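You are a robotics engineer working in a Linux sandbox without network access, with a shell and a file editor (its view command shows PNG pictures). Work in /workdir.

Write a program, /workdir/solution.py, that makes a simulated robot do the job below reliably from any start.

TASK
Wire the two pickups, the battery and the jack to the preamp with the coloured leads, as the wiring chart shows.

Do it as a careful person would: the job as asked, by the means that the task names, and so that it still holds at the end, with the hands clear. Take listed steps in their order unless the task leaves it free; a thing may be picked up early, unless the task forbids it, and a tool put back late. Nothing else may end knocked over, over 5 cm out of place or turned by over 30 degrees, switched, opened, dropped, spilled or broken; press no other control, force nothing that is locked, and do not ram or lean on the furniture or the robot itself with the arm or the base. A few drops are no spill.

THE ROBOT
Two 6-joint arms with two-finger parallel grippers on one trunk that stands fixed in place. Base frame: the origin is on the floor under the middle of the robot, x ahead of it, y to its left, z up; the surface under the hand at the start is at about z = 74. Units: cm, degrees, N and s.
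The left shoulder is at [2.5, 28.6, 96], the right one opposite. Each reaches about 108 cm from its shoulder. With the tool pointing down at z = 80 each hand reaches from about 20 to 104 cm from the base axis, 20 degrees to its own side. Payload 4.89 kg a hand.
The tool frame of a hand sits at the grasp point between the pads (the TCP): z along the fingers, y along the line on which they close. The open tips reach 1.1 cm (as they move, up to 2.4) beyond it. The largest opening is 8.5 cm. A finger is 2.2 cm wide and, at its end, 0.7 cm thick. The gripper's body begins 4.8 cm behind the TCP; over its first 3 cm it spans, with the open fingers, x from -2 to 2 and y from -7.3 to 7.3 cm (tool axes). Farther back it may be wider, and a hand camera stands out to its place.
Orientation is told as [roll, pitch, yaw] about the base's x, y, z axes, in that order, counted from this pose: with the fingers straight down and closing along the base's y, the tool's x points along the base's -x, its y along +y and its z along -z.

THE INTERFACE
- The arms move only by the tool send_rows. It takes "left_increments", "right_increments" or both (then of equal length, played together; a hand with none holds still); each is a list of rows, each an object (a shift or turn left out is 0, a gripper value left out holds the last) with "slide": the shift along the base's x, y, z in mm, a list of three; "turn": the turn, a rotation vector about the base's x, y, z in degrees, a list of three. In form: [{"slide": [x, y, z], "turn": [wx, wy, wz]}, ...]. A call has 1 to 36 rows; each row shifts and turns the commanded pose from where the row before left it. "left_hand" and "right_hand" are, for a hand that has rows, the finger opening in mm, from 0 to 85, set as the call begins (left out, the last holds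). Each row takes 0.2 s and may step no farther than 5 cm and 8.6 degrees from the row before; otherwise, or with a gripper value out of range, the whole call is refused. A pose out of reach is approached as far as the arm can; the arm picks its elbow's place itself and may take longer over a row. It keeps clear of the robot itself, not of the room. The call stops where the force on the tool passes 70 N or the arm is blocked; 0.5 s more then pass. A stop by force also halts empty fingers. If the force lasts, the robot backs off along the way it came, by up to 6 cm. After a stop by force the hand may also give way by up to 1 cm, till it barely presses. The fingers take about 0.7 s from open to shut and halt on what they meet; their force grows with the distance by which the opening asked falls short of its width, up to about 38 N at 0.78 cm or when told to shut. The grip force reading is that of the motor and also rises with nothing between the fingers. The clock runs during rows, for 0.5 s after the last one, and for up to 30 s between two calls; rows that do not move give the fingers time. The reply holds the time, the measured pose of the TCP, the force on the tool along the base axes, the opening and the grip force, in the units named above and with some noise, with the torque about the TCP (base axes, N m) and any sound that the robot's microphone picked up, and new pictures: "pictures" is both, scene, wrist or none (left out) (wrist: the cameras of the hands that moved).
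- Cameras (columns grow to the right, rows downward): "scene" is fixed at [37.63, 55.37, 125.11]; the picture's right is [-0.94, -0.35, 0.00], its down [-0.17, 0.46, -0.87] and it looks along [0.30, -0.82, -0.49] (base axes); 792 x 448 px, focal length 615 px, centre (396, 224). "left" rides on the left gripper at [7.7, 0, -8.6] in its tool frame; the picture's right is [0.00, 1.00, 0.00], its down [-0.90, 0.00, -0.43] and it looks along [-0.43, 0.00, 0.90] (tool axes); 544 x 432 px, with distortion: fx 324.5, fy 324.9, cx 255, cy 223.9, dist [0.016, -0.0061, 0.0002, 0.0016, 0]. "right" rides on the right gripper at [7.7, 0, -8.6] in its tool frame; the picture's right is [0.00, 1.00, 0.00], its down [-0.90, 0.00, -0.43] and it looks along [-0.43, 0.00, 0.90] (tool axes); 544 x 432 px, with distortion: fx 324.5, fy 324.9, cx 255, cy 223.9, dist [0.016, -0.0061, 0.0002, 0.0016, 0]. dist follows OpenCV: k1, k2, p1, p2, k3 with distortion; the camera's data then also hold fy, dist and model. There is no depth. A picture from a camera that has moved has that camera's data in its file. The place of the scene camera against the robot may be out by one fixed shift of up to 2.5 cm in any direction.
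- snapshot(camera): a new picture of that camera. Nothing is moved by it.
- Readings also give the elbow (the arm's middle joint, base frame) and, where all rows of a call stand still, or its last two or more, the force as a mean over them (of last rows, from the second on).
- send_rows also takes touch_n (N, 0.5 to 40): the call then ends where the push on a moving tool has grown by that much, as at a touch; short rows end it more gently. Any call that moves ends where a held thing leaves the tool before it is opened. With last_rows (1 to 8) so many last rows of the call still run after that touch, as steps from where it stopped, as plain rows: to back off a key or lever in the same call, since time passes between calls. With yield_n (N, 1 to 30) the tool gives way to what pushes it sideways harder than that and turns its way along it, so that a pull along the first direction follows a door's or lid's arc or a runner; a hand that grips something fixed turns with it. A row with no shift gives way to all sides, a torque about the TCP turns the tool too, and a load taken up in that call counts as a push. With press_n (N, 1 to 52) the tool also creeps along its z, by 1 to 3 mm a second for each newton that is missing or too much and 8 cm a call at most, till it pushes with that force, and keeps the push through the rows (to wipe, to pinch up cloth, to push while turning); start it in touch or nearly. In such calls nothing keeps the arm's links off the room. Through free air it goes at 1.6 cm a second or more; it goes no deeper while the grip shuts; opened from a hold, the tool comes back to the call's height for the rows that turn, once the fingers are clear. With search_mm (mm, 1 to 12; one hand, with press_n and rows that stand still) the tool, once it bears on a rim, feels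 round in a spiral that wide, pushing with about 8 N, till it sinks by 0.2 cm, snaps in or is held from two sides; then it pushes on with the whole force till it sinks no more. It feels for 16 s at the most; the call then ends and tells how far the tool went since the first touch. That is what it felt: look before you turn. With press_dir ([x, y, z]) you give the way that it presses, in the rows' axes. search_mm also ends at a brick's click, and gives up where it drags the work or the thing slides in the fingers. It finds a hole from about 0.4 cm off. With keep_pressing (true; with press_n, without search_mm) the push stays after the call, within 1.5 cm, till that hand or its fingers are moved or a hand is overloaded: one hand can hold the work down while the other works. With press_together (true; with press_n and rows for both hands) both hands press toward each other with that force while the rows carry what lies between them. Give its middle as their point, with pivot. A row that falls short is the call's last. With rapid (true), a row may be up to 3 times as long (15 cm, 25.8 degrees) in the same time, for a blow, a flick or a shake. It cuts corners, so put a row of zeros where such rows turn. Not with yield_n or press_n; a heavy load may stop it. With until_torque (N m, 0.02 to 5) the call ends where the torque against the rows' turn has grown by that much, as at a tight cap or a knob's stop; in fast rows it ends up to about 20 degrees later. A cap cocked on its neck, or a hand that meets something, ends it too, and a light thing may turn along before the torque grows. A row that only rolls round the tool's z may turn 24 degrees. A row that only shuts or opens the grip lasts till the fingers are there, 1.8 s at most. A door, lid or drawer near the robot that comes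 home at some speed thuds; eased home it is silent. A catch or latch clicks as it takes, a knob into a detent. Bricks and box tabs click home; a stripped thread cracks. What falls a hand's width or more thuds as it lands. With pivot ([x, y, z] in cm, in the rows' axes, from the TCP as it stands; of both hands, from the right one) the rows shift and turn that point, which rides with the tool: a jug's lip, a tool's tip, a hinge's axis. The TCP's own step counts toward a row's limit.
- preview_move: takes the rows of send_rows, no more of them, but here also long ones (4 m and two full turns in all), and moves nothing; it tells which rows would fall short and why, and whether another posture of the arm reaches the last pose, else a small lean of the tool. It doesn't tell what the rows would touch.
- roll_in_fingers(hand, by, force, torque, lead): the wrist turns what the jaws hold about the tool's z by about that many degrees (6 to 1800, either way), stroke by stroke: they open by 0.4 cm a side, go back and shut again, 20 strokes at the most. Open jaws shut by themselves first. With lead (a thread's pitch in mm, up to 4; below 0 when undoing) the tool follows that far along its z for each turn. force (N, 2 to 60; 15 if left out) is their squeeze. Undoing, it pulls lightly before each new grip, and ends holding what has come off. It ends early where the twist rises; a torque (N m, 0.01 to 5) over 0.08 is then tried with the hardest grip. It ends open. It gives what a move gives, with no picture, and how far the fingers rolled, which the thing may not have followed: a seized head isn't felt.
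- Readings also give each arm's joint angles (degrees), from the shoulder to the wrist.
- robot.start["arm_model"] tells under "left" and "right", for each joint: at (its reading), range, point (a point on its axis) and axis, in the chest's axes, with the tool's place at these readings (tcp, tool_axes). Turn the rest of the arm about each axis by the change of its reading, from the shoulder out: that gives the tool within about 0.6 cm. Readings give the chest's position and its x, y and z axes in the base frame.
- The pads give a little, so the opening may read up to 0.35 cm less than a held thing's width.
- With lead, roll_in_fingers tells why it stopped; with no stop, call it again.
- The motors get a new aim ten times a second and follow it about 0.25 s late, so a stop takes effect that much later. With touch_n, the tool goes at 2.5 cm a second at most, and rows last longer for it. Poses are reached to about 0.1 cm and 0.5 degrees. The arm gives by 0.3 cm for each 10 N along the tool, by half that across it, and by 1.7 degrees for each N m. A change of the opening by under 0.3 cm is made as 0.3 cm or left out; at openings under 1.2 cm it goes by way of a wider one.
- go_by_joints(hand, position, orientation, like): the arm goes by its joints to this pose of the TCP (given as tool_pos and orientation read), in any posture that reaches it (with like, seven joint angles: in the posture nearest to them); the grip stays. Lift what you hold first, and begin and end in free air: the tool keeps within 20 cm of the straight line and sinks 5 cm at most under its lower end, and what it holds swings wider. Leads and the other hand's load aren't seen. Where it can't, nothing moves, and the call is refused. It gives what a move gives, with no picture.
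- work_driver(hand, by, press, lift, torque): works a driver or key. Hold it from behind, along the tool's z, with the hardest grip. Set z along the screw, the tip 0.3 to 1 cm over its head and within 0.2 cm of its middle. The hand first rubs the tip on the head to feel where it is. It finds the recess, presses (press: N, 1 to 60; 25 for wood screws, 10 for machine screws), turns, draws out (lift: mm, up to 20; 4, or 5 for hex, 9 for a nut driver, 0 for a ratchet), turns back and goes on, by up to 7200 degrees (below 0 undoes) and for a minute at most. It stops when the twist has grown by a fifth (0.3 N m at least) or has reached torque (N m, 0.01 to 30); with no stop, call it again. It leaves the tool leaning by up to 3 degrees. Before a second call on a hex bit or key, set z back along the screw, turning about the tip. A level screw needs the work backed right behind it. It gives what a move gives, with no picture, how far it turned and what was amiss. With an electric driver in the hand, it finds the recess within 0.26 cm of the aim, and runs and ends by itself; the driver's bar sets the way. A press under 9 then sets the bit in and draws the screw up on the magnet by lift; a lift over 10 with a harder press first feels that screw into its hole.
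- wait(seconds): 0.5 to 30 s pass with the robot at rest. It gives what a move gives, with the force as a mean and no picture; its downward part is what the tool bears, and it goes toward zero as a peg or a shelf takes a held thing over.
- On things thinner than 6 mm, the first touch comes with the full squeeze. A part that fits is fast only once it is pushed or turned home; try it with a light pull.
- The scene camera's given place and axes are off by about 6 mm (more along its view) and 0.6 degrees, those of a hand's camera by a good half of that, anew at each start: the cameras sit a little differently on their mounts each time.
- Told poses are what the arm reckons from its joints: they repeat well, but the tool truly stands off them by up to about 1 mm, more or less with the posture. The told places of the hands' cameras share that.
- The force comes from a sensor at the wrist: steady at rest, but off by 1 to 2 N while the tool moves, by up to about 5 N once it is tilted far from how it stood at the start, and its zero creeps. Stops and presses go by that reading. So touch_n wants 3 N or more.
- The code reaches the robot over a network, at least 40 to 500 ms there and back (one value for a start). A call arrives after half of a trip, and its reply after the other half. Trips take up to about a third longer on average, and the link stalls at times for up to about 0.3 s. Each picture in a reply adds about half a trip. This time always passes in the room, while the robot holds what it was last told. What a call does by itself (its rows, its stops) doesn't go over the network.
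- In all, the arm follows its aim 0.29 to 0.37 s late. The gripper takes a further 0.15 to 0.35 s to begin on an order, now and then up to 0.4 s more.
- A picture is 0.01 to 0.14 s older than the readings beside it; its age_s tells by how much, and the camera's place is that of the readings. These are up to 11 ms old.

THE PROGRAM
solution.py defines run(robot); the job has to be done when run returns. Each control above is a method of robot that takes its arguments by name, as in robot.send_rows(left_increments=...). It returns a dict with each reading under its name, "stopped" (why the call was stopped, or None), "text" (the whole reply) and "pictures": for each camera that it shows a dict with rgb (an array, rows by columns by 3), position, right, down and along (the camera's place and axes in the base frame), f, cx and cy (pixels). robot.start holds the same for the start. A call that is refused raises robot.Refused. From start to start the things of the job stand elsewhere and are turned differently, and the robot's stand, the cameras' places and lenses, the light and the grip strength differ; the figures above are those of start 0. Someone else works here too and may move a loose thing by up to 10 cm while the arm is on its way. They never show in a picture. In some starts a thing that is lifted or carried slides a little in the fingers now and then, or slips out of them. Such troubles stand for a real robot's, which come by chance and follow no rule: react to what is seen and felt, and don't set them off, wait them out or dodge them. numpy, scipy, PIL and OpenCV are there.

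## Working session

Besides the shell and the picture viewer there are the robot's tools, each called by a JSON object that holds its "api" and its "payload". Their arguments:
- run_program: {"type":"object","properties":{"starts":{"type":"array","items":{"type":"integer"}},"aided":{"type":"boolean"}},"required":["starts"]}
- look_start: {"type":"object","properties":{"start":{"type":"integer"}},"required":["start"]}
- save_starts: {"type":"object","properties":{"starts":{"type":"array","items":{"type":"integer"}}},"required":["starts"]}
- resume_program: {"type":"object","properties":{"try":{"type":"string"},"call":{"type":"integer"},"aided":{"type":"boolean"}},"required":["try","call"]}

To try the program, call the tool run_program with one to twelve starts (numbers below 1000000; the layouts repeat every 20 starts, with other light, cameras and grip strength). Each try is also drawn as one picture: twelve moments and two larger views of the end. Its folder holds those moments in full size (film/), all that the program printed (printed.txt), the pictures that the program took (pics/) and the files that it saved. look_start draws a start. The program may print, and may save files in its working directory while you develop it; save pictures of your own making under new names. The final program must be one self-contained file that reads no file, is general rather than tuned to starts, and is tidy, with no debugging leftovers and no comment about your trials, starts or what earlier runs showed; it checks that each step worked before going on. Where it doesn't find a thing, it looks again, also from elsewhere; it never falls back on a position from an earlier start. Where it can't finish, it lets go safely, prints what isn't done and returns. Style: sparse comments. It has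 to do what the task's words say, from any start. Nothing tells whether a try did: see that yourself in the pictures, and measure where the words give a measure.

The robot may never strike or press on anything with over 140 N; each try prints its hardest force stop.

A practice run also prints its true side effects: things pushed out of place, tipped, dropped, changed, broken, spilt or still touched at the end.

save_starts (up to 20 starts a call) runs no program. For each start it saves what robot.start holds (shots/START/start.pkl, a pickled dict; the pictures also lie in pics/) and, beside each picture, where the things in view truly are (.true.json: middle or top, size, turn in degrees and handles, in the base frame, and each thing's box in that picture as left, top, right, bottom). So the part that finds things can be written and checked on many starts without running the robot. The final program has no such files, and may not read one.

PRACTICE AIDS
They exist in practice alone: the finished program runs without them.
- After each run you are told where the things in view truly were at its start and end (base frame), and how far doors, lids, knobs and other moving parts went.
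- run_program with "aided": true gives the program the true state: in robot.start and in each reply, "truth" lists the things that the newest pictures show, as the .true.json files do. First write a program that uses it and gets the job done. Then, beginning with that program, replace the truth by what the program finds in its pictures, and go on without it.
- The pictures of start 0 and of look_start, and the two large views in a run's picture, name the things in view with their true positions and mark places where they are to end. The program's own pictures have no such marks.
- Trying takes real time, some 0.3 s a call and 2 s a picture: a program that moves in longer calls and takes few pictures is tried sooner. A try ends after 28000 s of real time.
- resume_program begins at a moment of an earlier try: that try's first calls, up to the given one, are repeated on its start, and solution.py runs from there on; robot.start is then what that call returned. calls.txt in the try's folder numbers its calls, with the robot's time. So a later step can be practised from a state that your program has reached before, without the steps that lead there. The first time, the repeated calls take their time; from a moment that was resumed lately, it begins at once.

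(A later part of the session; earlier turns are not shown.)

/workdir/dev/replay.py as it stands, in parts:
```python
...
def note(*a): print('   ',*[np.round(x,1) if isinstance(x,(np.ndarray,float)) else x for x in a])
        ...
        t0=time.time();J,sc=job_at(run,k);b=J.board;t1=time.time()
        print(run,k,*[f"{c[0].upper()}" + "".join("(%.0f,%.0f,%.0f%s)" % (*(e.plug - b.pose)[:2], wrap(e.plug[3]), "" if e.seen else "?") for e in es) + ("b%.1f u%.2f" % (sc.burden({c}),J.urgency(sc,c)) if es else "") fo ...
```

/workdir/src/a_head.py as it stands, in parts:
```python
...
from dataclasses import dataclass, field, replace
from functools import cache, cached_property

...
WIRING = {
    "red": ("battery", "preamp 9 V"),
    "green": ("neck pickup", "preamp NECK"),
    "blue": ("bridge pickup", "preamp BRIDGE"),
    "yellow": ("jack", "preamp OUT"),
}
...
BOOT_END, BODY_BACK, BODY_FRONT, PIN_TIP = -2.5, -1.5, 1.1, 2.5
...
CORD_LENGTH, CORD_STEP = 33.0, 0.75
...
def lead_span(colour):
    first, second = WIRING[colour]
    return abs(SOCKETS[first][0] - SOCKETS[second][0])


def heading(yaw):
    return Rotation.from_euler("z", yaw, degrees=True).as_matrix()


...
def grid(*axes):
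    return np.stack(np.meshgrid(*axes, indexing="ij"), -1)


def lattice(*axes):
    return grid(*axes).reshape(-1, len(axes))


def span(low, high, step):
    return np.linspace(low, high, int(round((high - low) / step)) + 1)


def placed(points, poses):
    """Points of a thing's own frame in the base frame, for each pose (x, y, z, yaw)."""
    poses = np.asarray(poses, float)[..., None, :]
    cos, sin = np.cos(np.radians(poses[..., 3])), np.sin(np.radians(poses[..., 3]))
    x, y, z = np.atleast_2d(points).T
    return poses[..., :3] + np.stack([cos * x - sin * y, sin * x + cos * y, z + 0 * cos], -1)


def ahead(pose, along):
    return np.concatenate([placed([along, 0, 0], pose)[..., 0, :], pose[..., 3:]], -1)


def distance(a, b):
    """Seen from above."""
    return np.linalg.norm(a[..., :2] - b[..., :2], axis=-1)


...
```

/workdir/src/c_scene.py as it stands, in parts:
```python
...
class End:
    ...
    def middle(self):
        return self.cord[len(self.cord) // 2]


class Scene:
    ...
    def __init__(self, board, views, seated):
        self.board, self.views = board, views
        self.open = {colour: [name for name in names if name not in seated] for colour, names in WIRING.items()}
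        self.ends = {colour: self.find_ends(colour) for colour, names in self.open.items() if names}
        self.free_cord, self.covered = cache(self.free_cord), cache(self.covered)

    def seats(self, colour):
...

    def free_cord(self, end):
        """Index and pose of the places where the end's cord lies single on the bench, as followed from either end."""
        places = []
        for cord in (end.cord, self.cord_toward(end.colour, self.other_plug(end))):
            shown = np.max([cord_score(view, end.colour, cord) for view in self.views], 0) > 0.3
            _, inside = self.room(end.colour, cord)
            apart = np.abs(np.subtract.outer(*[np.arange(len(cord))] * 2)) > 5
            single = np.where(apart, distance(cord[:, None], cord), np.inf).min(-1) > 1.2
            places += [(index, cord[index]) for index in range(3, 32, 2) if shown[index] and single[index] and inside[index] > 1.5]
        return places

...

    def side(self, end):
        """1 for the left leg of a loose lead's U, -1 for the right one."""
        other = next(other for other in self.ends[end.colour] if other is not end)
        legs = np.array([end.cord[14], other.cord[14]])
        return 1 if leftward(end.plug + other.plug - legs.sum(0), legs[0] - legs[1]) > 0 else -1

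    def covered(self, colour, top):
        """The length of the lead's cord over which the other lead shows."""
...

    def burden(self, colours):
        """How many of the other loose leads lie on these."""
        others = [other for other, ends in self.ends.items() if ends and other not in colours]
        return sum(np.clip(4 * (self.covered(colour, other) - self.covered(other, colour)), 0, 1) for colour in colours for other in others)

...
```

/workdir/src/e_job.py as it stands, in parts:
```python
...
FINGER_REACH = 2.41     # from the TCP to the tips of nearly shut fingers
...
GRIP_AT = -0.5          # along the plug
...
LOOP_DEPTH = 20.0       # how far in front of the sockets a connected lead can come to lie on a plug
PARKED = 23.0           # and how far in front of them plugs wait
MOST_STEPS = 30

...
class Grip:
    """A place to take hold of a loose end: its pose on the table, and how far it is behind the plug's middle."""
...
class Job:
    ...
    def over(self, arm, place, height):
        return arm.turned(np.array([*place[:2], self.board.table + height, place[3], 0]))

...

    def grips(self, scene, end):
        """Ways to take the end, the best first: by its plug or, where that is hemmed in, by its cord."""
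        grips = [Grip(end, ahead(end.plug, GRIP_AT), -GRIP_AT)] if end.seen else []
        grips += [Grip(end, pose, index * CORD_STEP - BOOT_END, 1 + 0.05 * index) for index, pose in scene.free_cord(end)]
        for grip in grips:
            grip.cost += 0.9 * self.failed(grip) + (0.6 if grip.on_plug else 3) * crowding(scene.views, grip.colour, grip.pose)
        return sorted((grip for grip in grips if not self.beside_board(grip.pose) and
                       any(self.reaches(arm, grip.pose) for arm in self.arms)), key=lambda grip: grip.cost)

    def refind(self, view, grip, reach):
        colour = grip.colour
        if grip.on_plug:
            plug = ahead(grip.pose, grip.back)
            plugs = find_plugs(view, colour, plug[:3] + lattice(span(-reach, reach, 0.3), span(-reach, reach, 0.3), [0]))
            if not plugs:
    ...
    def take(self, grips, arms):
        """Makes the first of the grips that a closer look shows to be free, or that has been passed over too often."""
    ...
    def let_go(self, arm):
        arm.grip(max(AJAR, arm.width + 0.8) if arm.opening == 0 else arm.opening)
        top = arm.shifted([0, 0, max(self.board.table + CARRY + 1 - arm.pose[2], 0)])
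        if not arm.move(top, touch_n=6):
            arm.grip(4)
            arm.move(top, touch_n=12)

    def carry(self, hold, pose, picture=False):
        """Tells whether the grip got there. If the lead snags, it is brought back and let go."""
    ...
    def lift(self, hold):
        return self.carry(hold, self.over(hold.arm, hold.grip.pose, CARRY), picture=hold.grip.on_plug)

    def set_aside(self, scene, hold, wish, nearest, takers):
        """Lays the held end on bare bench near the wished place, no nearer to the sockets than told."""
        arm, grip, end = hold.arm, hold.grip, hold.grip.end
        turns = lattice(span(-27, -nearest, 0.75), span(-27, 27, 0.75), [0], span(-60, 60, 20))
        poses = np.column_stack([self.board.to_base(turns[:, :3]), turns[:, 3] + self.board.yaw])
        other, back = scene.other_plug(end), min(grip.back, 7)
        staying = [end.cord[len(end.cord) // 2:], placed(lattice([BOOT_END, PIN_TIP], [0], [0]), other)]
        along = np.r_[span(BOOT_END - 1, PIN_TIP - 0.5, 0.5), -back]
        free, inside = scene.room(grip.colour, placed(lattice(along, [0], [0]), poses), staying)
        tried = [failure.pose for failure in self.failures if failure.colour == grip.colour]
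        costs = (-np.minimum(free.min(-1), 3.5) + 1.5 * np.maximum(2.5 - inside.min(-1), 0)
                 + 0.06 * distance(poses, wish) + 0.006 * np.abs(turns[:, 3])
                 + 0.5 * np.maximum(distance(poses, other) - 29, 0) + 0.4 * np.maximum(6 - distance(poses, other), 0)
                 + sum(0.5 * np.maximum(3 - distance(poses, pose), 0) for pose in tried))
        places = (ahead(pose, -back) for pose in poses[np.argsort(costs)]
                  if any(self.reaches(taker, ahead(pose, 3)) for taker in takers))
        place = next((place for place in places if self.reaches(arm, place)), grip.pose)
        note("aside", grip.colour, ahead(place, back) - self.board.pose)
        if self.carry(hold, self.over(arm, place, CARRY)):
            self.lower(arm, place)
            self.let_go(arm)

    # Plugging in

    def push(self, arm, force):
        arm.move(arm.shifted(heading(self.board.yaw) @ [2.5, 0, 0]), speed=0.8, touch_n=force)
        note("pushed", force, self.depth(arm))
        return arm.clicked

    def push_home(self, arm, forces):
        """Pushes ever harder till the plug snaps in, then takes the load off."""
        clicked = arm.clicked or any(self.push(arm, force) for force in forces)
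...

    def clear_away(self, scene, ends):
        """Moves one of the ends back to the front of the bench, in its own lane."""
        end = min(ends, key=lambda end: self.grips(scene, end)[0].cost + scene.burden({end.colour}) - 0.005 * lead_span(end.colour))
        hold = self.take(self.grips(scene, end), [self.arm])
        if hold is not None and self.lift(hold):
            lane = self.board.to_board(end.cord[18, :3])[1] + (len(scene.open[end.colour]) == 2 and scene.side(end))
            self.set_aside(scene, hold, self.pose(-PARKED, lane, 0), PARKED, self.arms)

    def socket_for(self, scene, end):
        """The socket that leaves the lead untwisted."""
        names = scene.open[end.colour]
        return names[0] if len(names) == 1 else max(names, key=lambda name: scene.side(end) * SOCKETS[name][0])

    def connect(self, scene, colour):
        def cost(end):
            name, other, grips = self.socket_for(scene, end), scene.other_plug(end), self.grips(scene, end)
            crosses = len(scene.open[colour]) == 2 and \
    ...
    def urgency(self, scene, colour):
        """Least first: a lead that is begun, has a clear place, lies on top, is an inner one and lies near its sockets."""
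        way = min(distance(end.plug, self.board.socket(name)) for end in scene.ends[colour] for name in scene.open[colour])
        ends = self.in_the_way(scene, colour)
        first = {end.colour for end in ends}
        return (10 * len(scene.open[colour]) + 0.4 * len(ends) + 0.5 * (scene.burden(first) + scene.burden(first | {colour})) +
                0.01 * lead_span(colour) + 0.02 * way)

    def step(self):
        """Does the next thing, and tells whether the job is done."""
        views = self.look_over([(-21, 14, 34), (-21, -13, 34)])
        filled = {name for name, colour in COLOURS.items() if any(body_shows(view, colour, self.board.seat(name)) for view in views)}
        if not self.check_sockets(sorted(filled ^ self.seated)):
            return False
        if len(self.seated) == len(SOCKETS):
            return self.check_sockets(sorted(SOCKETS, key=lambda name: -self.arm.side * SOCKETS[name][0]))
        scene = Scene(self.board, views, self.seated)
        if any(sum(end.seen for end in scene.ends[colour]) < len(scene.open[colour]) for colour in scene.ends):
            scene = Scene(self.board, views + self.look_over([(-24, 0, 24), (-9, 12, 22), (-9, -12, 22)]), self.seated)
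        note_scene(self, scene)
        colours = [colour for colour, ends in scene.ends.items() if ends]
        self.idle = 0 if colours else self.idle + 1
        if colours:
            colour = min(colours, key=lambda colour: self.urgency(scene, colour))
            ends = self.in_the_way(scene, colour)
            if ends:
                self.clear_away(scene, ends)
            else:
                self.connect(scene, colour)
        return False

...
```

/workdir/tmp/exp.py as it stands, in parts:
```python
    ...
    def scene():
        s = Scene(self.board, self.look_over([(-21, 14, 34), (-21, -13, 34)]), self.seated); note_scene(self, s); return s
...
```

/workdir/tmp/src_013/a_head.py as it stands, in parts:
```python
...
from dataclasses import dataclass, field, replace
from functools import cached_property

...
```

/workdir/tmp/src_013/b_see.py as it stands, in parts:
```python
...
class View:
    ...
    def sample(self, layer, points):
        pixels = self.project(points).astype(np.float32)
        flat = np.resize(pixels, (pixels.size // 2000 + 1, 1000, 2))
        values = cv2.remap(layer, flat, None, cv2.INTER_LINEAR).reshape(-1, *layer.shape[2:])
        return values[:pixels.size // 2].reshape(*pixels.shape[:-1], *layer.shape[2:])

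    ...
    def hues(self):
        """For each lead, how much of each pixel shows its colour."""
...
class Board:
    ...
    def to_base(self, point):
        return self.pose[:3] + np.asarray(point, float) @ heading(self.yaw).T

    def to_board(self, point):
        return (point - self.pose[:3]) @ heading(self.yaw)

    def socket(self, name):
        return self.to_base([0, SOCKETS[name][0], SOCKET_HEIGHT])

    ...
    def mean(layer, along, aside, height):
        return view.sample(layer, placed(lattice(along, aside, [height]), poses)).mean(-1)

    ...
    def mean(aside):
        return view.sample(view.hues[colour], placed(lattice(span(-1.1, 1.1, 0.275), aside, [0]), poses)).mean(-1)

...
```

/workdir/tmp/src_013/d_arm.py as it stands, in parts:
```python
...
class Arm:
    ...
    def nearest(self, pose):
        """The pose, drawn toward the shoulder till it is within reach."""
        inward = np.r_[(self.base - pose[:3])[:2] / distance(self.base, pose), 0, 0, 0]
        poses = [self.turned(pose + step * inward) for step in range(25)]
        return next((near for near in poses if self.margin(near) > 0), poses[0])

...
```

View /workdir/tmp/e42.png

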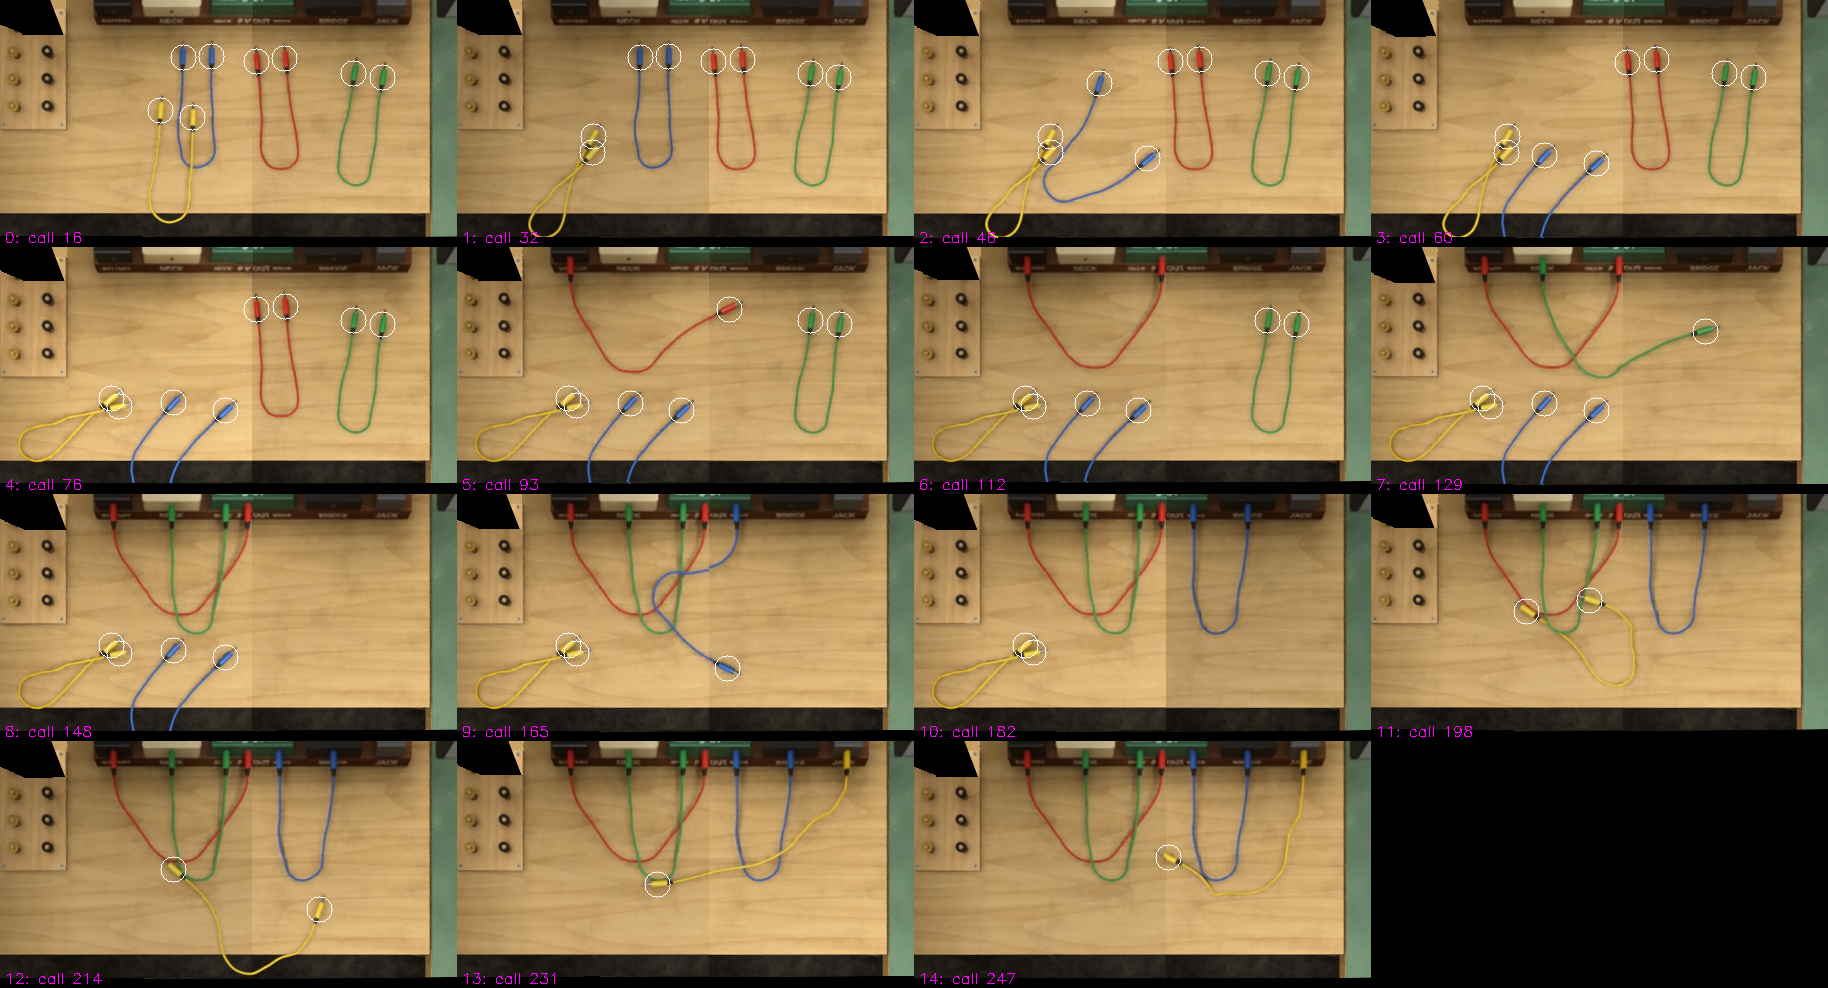

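View /workdir/tmp/e47.png

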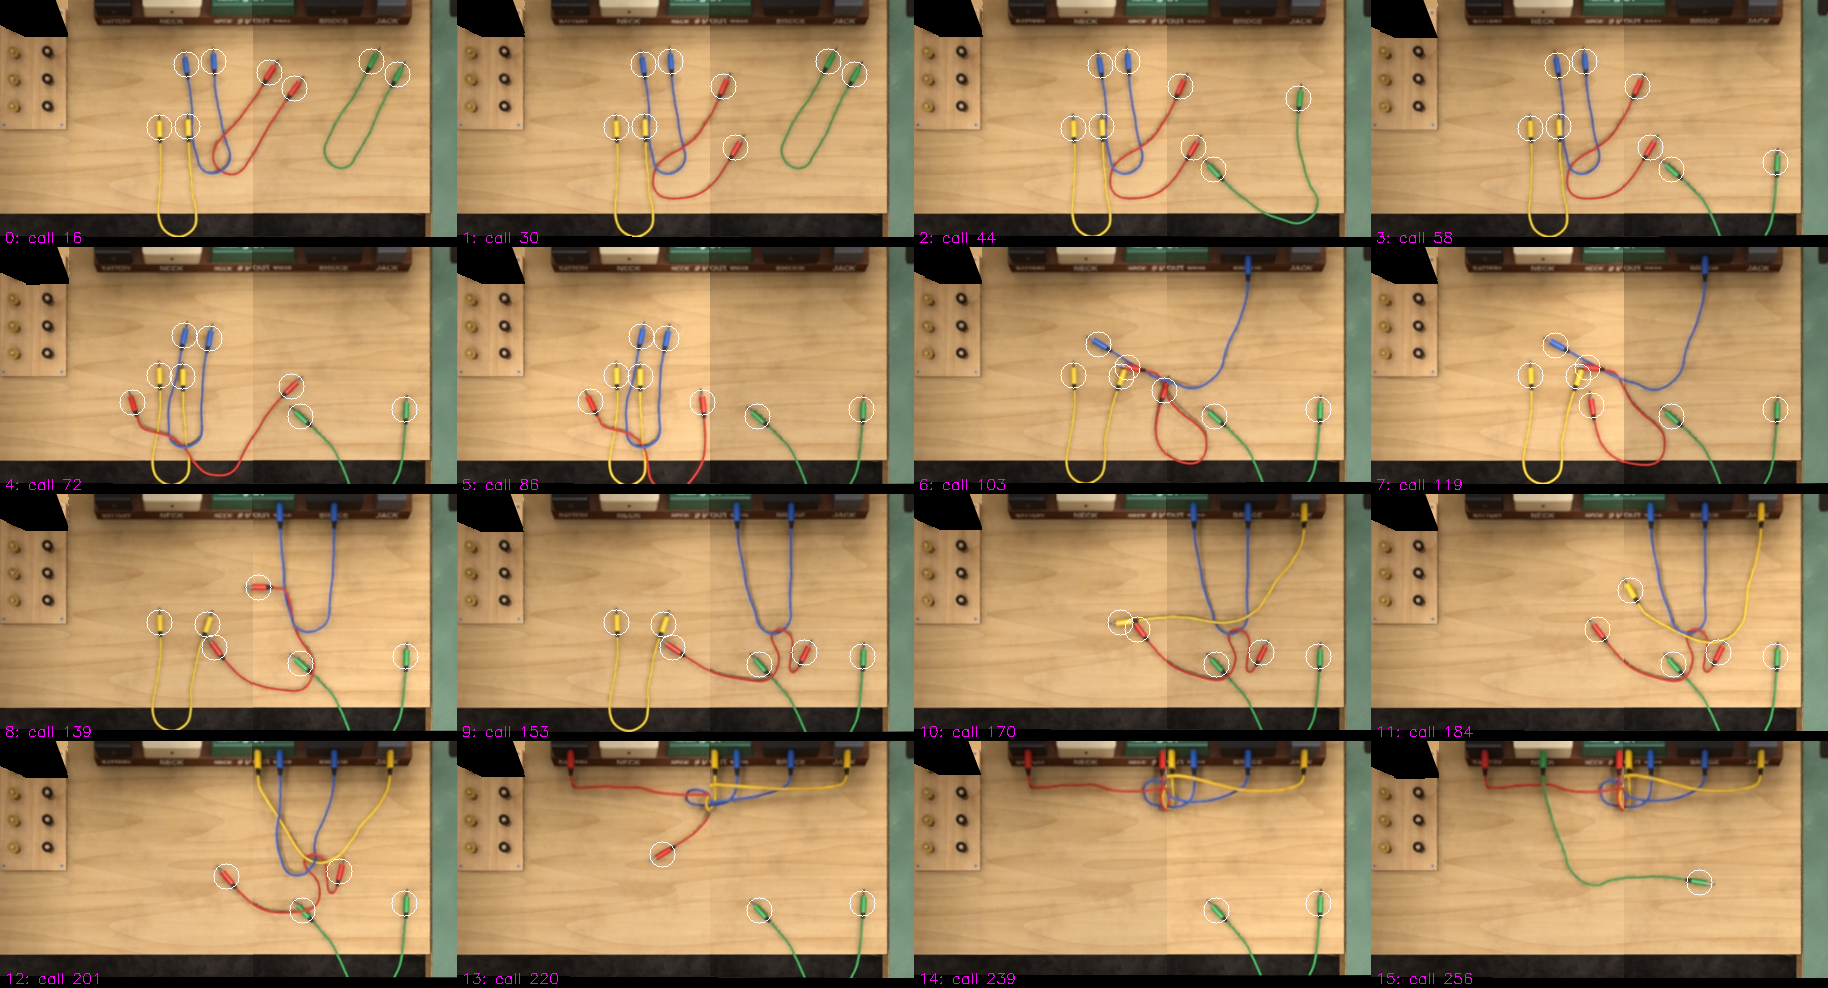

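```bash
cd /workdir && for s in 40 55 56 59; do echo == $s; cat runs/014_start$s/printed.txt; ls runs/014_start$s/pics | wc -l; ls -l --time-style=full-iso runs/014_start$s/notes.txt | cut -c30-; tail -4 runs/014_start$s/notes.txt | cut -c1-170; done; ls -l --time-style=full-iso runs/014_start*/log.pkl | cut -c30-; dmesg 2>/dev/null | grep -i -E "oom|killed" | tail
```

```text
== 40
132
 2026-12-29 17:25:17.305220676 +0000 runs/014_start40/notes.txt
[152 460s] in hand -0.09 -0.06 0.00
[154 463s] entered preamp 9 V [0.0,0.01,-0.02] 0.72
[155 466s]    * heard: snap
[155 466s] pushed 22 1.52
== 55
138
 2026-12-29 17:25:34.489221304 +0000 runs/014_start55/notes.txt
[159 478s] gripped 0.96
[160 482s] in hand 0.03 -0.09 0.00
[162 488s] in hand 0.03 -0.06 0.00
[164 492s] entered preamp OUT [0.0,-0.01,0.01] 0.16
== 56
144
 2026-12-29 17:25:16.093220632 +0000 runs/014_start56/notes.txt
[155 444s]    * heard: snap
[155 444s] pushed 22 1.75
[160 455s] SCENE R(-23,-23,-40)(-23,-5,12)b0.0 G(-20,-16,-96)b0.0
[160 455s] connect green preamp NECK
== 59
136
 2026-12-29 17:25:17.581220686 +0000 runs/014_start59/notes.txt
[157 457s]    * heard: snap
[157 457s] pushed 32 1.90
[162 469s] SCENE R(-27,-2,-14)(-24,2,-25)b0.0 G(-20,-12,-101)b0.0
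[162 469s] connect green preamp NECK
095 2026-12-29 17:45:18.781264589 +0000 runs/014_start42/log.pkl
686 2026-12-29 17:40:07.757253221 +0000 runs/014_start46/log.pkl
352 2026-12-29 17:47:56.517270354 +0000 runs/014_start47/log.pkl
338 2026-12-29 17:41:30.525256246 +0000 runs/014_start52/log.pkl
696 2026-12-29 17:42:29.181258390 +0000 runs/014_start53/log.pkl
```

```bash
cd /workdir
cp -r src tmp/src_014
python3 - <<'EOF'
def rep(a,b):
    global s
    assert s.count(a)==1,(s.count(a),a)
    s=s.replace(a,b)
p='/workdir/src/a_head.py';s=open(p).read()
rep("import cache, cached_property","import cached_property")
open(p,'w').write(s)

p='/workdir/src/c_scene.py';s=open(p).read()
rep('''        self.free_cord, self.covered = cache(self.free_cord), cache(self.covered)
''','''        self.loose = [colour for colour, ends in self.ends.items() if ends]
        self.cells = board.to_base(MAP_CORNER + MAP_STEP * grid(np.arange(161), np.arange(361), [1])[:, :, 0])
        self.clear = [view.sample(view.clear, self.cells) > 0.99 for view in views]
        bare = np.any([clear & (view.sample(view.clutter, self.cells) < 0.4) for view, clear in zip(views, self.clear)], 0)
        self.off_bench = cv2.morphologyEx(np.uint8(~bare), cv2.MORPH_OPEN, np.ones((11, 11)))
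        self.free_cord = {end: self.find_free_cord(end) for ends in self.ends.values() for end in ends}
''')
s="\n\nMAP_CORNER, MAP_STEP = np.array([-40.0, -40.0, 0.0]), 0.25"+"\n"+s
rep("def free_cord(self","def find_free_cord(self")
rep("            _, inside = self.room(end.colour, cord)\n","            inside = self.clearance(self.off_bench, cord)\n")
rep("range(3, 32, 2) if shown","range(3, 32) if shown")
a=s.index("    def burden(self")
s=s[:a]+'''    def lies_on(self, top, colour):
        """How clearly one loose lead lies on the other: 0 to 1."""
        return np.clip(4 * (self.covered(colour, top) - self.covered(top, colour)), 0, 1)

    def burden(self, colours):
        """How many of the other loose leads lie on these."""
        return sum(self.lies_on(top, colour) for colour in colours for top in self.loose if top not in colours)

    def outline(self, colour):
        """Points along a loose lead, from pin to pin."""
        parts = [(placed(lattice(span(BOOT_END, PIN_TIP, 1), [0], [0]), end.plug), end.cord[:24, :3]) for end in self.ends[colour]]
        return np.vstack([points for part in parts for points in part])

    def cell(self, points):
        index = np.round((self.board.to_board(points[..., :3]) - MAP_CORNER)[..., :2] / MAP_STEP)
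        return np.clip(index, 0, np.array(self.off_bench.shape) - 1).astype(np.int32)

    def clearance(self, mask, points):
        rows, columns = np.moveaxis(self.cell(points), -1, 0)
        return MAP_STEP * cv2.distanceTransform(1 - mask, cv2.DIST_L2, 5)[rows, columns]

    def room(self, colour, points, staying=()):
        """How far each point is from the bench's edge, from other things, and from the lead's own parts that stay."""
        taken = self.off_bench.copy()
        for view, clear in zip(self.views, self.clear):
            own = cv2.dilate(view.hues[colour], np.ones((5, 5))) > 0.2
            taken |= clear & (view.sample(view.clutter * ~own, self.cells) > 0.4)
        for line in staying:
            cv2.polylines(taken, [self.cell(line)[:, ::-1].copy()], False, 1, 3)
        return self.clearance(taken, points)

'''
open(p,'w').write(s)

p='/workdir/src/e_job.py';s=open(p).read()
rep('''PARKED = 23.0           # and how far in front of them plugs wait
''','''PARKED = 23.5           # and how far in front of them plugs wait
BRINK = 28.0            # beyond which a plug may go over the bench's edge
SPREAD = 7.5            # between the plugs of a lead that was drawn back by its bend
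''')
rep('''    def grips(self, scene, end):
        """Ways to take the end, the best first: by its plug or, where that is hemmed in, by its cord."""
        grips = [Grip(end, ahead(end.plug, GRIP_AT), -GRIP_AT)] if end.seen else []
        grips += [Grip(end, pose, index * CORD_STEP - BOOT_END, 1 + 0.05 * index) for index, pose in scene.free_cord(end)]
        for grip''','''    def grips(self, scene, end):
        """Ways to take the end: by its plug or, where that is hemmed in, by its cord."""
        plug = [Grip(end, ahead(end.plug, GRIP_AT), -GRIP_AT)] if end.seen else []
        return self.rank(scene, plug + [Grip(end, pose, index * CORD_STEP - BOOT_END, 1 + 0.05 * index)
                                        for index, pose in scene.free_cord[end] if index % 2])

    def bend_grips(self, scene, colour):
        grips = self.rank(scene, [Grip(end, pose, index * CORD_STEP - BOOT_END, 0.08 * (22 - index))
                                  for end in scene.ends[colour] for index, pose in scene.free_cord[end] if 17 <= index <= 22])
        return [grip for grip in grips if grip.cost < 1.2]

    def rank(self, scene, grips):
        """The grips that can be made, the best first."""
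        for grip''')
rep('''        free, inside = scene.room(grip.colour, placed(lattice(along, [0], [0]), poses), staying)
''','''        points = placed(lattice(along, [0], [0]), poses)
        free, inside = scene.room(grip.colour, points, staying), scene.clearance(scene.off_bench, points)
''')
rep('''(-np.minimum(free.min(-1), 3.5) + 1.5 * np.maximum(2.5 - inside.min(-1), 0)
                 + 0.06 * distance(poses, wish)''','''(-np.minimum(free.min(-1), 3.2) + 2 * np.maximum(2.2 - free.min(-1), 0) + 1.5 * np.maximum(2.5 - inside.min(-1), 0)
                 + 0.12 * distance(poses, wish)''')
rep('''    # Plugging in
''','''    def lane_for(self, scene, colour):
        """The pose at the front of the bench to which a U-shaped lead can be drawn without taking another along."""
        board, ends = self.board, scene.ends[colour]
        if sum(end.seen for end in ends) < 2 or distance(ends[0].plug, ends[1].plug) > 10 or \\
                scene.burden({colour}) > 0.3 or not self.bend_grips(scene, colour):
            return None
        start = scene.pose_of(colour)
        lanes = np.array([self.pose(-PARKED, y, 0)[:4] for y in span(-24, 24, 0.5)])
        lanes = lanes[np.abs(board.to_board(lanes[:, :3])[:, 1] - board.to_board(start[:3])[1]) < 9]
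        free = scene.room(colour, placed(lattice(span(BOOT_END - 2, PIN_TIP, 0.5), [-SPREAD / 2, SPREAD / 2], [0]), lanes)).min(-1)
        sockets = np.mean([board.socket(name) for name in WIRING[colour]], 0)
        costs = -np.minimum(free, 3.5) + 0.03 * distance(lanes, sockets) + 0.01 * (distance(lanes, start) ** 2)
        pull = board.to_board(start[:3])[0] + PARKED
        exposed = [scene.outline(other) for other in scene.loose if other != colour and
                   max(-board.to_board(end.plug[:3])[0] for end in scene.ends[other]) + pull * (1 - 0.7 * scene.lies_on(colour, other)) > BRINK]
        shape = (scene.outline(colour) - start[:3]) @ heading(start[3])
        for index in np.argsort(costs):
            swept = placed(shape, np.linspace(start, lanes[index], 12)).reshape(-1, 1, 3)
            if free[index] > 1.2 and all(distance(swept, points).min() > 1.0 for points in exposed):
                return lanes[index]
        return None

    def draw_back(self, scene, hold, lane):
        arm, grip, start = hold.arm, hold.grip, scene.pose_of(hold.grip.colour)
        place = np.append(placed((grip.pose[:3] - start[:3]) @ heading(start[3]), lane), grip.pose[3] + lane[3] - start[3])
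        note("draw", grip.colour, lane - self.board.pose, start - self.board.pose)
        if self.carry(hold, hold.trail[0]) and self.carry(hold, arm.nearest(self.over(arm, place, FINGER_REACH + 1.5))):
            self.let_go(arm)

    # Plugging in
''')
a=s.index("    def clear_away(self");b=s.index("    def socket_for(self")
s=s[:a]+'''    def clear_away(self, scene, ends):
        """Moves a lead, or else one of its ends, to the front of the bench."""
        lanes = {colour: self.lane_for(scene, colour) for colour in {end.colour for end in ends}}
        end = min(ends, key=lambda end: (lanes[end.colour] is None) * (1 + self.grips(scene, end)[0].cost) +
                  2 * scene.burden({end.colour}) - 0.005 * lead_span(end.colour))
        lane = lanes[end.colour]
        hold = self.take(self.grips(scene, end) if lane is None else self.bend_grips(scene, end.colour), [self.arm])
        if hold is None:
            return
        if lane is not None:
            self.draw_back(scene, hold, lane)
        elif self.lift(hold):
            y = self.board.to_board(end.cord[10, :3])[1] + (len(scene.open[end.colour]) == 2 and scene.side(end))
            self.set_aside(scene, hold, self.pose(-PARKED, y, 0), PARKED, self.arms)

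'''+s[b:]
rep('''        return (10 * len(scene.open[colour]) + 0.4 * len(ends) + 0.5''','''        moves = sum(1 if self.lane_for(scene, other) is not None else 0.5 + 0.5 * sum(end.colour == other for end in ends) for other in first)
        return (10 * len(scene.open[colour]) + moves + 0.5''')
rep('''        colours = [colour for colour, ends in scene.ends.items() if ends]
        self.idle = 0 if colours else self.idle + 1
        if colours:
            colour = min(colours, key''','''        self.idle = 0 if scene.loose else self.idle + 1
        if scene.loose:
            colour = min(scene.loose, key''')
open(p,'w').write(s)
p='/workdir/src/c_scene.py';s=open(p).read()
rep('''    def side(self, end):''','''    def pose_of(self, colour):
        """Of a loose lead's U: between its plugs, heading away from its bend."""
        plugs, bend = np.mean([(end.plug[:3], end.middle[:3]) for end in self.ends[colour]], 0)
        x, y, _ = (plugs - bend) @ heading(self.board.yaw)
        return np.append(plugs, self.board.yaw + np.degrees(np.arctan2(y, x)))

    def side(self, end):''')
open(p,'w').write(s)
p='/workdir/dev/replay.py';s=open(p).read()
rep('''"b%.1f u%.2f" % (sc.burden({c}),J.urgency(sc,c))''','''"b%.1f u%.2f L%s" % (sc.burden({c}),J.urgency(sc,c),(lambda l:'-' if l is None else round(b.to_board(l[:3])[1]))(J.lane_for(sc,c)))''')
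open(p,'w').write(s)
EOF
./build.sh; python3 dev/replay.py $(ls -d runs/013_* runs/012_start18 runs/011_start0 | tr '\n' ',' | sed 's/,$//') 0 1
```

```text
1191 solution.py
runs/011_start0 0 R(-10,-4,-2)(-10,-9,-4)b0.0 u23.45 L-6 G(-10,-16,29)(-7,-20,29)b0.0 u23.55 L-17 B(-5,12,0)(-5,17,-1)b1.0 u22.94 L- Y(-18,11,-4)(-17,16,-4)b0.0 u22.64 L- 3.1+1.2s
runs/011_start0 1 R(-10,-4,-2)(-10,-9,-4)b0.0 u22.95 L-6 G(-10,-16,28)(-7,-20,28)b0.0 u23.05 L-17 B(-5,12,-1)(-5,17,-1)b0.0 u22.44 L- Y(-21,3,-28)(-18,10,-22)b0.0 u22.63 L- 3.2+1.3s
runs/012_start18 0 R(-7,-6,14)(-9,-2,18)b1.0 u22.89 L- G(-7,-15,-15)(-9,-19,-19)b0.0 u24.01 L-19 B(-11,3,-14)(-9,7,-14)b0.0 u22.85 L4 Y(-14,18,-5)(-14,13,-5)b0.0 u23.11 L19 3.2+1.6s
runs/012_start18 1 R(-8,-2,19)(-7,-6,15)b0.0 u22.39 L- G(-24,-12,-11)(-25,-19,-12)b0.0 u23.68 L- B(-10,3,-14)(-9,7,-14)b0.0 u21.84 L4 Y(-13,18,-4)(-14,13,-4)b0.0 u22.11 L19 3.1+1.3s
runs/013_start21 0 R(-10,-2,19)(-8,-7,18)b0.0 u22.43 L- G(-16,-11,-16)(-17,-16,-16)b0.0 u22.54 L-20 B(-10,3,6)(-11,8,6)b0.0 u22.85 L5 Y(-11,17,-28)(-8,21,-26)b0.0 u23.14 L18 3.2+1.5s
runs/013_start21 1 R(-25,-3,4)(-24,-9,4)b0.0 u22.72 L- G(-17,-16,-16)(-16,-12,-6)b1.0 u23.05 L- B(-11,8,6)(-10,3,8)b0.0 u22.85 L5 Y(-11,17,-26)(-8,21,-26)b0.0 u23.14 L19 3.3+1.0s
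runs/013_start22 0 R(-6,-6,4)(-6,-1,4)b0.0 u22.85 L-3 G(-9,-22,-10)(-8,-17,-10)b0.0 u24.06 L-19 B(-5,7,-1)(-5,11,-1)b1.0 u22.84 L- Y(-14,15,-5)(-16,10,-2)b0.0 u22.59 L20 3.3+1.5s
runs/013_start22 1 R(-6,-1,6)(-6,-6,4)b0.0 u21.84 L-2 G(-9,-22,-10)(-8,-17,-9)b0.0 u23.06 L-18 B(-5,7,-1)(-5,11,-2)b0.0 u22.34 L- Y(-22,10,-1)(-24,15,14)b0.0 u22.70 L- 3.1+1.4s
runs/013_start24 0 R(-10,-6,-2)(-10,-1,-1)b0.0 u22.41 L-4 G(-12,-15,-16)(-13,-20,-18)b0.0 u23.55 L-16 B(-10,8,1)(-10,4,0)b0.0 u22.35 L6 Y(-6,12,0)(-6,17,1)b0.0 u22.51 L17 3.4+1.9s
runs/013_start24 1 R(-25,-7,0)(-25,0,0)b0.0 u22.71 L- G(-12,-15,-16)(-13,-20,-16)b0.0 u22.55 L-16 B(-10,8,1)(-10,3,1)b0.0 u21.35 L6 Y(-6,17,1)(-6,12,1)b0.0 u21.51 L16 3.6+1.4s
runs/013_start25 0 R(-10,-6,12)(-9,-11,12)b0.0 u22.47 L-8 G(-10,-19,26)(-8,-23,26)b0.0 u22.61 L-23 B(-10,3,-32)(-7,7,-32)b0.0 u22.33 L4 Y(-12,14,-15)(-11,19,-14)b0.0 u22.61 L24 3.1+1.5s
runs/013_start25 1 R(-24,-5,-2)(-25,-12,-6)b0.0 u22.71 L- G(-8,-23,26)(-10,-19,28)b0.0 u22.61 L-20 B(-10,3,-32)(-7,7,-31)b0.0 u21.33 L4 Y(-12,14,-15)(-11,19,-14)b0.0 u21.61 L24 3.1+1.1s
runs/013_start26 0 R(-8,-5,-4)(-5,-2,-16)b1.0 u22.33 L- G(-12,-14,19)(-10,-18,19)b0.0 u22.53 L-15 B(-6,8,11)(-5,4,5)b0.0 u23.29 L10 Y(-8,17,-19)(-10,12,-20)b0.0 u24.04 L14 3.3+1.7s
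runs/013_start26 1 R(-8,-5,-5)(-5,-2,-18)b1.0 u21.83 L- G(-12,-14,19)(-10,-18,19)b0.0 u22.03 L-15 B(-6,8,11)(-5,4,4)b0.0 u23.29 L- Y(-25,12,8)(-25,20,10)b0.0 u24.27 L- 3.3+1.1s
runs/013_start27 0 R(-11,-7,-38)(-8,-3,-32)b0.0 u23.90 L-4 G(-6,-20,-29)(-8,-24,-29)b0.0 u24.60 L-21 B(-7,11,10)(-6,6,6)b1.0 u22.34 L- Y(-17,15,1)(-17,11,5)b0.0 u22.63 L- 2.7+1.2s
runs/013_start27 1 R(-11,-7,-38)(-8,-3,-34)b0.5 u22.90 L- G(-6,-20,-29)(-8,-24,-29)b0.0 u23.10 L-21 B(-7,11,10)(-6,6,5)b0.0 u23.09 L- Y(-17,11,-1)(-24,16,-1)b0.0 u23.63 L- 2.7+1.2s
runs/013_start32 0 R(-5,-7,-5)(-4,-2,-5)b0.0 u22.57 L0 G(-9,-16,22)(-7,-21,21)b0.0 u23.54 L-17 B(-13,-1,5)(-13,-6,5)b0.5 u22.33 L- Y(-11,18,-29)(-13,13,-30)b0.0 u24.11 L14 3.3+2.0s
runs/013_start32 1 R(-5,-6,-8)(-4,-2,-5)b1.0 u22.32 L- G(-25,-13,-5)(-26,-22,-12)b0.0 u23.70 L- B(-12,-5,6)(-13,-1,6)b0.0 u22.33 L- Y(-11,18,-29)(-13,13,-30)b0.0 u23.61 L14 3.0+1.0s
runs/013_start33 0 R(-8,-5,4)(-11,-9,-50)b0.0 u23.41 L- G(-12,-21,-26)(-11,-18,-28)b0.0 u24.09 L-18 B(-6,3,4)(-6,-1,5)b1.0 u22.72 L- Y(-9,18,-10)(-9,13,-9)b0.0 u24.05 L14 3.0+1.5s
runs/013_start33 1 R(-8,-4,4)(-11,-9,-50)b0.0 u22.41 L- G(-11,-18,-28)(-12,-21,-26)b0.0 u23.09 L-19 B(-6,-1,5)(-6,3,5)b1.0 u22.72 L- Y(-25,20,9)(-25,12,5)b0.0 u24.27 L- 3.0+1.1s
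```

```bash
cd /workdir && cat build.sh && wc -l src/*.py dev/*.py && free -m && nproc
```

```text
#!/bin/bash
cd /workdir; cat src/[a-z]_*.py dev/hook.py > solution.py; python3 -m py_compile solution.py && wc -l solution.py
  112 src/a_head.py
  302 src/b_see.py
  139 src/c_scene.py
  126 src/d_arm.py
  474 src/e_job.py
   10 dev/ba0.py
   48 dev/ba1.py
   30 dev/base.py
   23 dev/col.py
   24 dev/geo.py
   13 dev/held.py
   38 dev/hook.py
   13 dev/layouts.py
   10 dev/mont.py
   16 dev/pics.py
   20 dev/r1.py
   21 dev/replay.py
   21 dev/scenes.py
   16 dev/t_board.py
   22 dev/t_hand.py
   24 dev/t_scene.py
   31 dev/t_see.py
   15 dev/t_trace.py
 1548 total
               total        used        free      shared  buff/cache   available
Mem:            3984         341        3449          13         418        3642
Swap:              0           0           0
2
```

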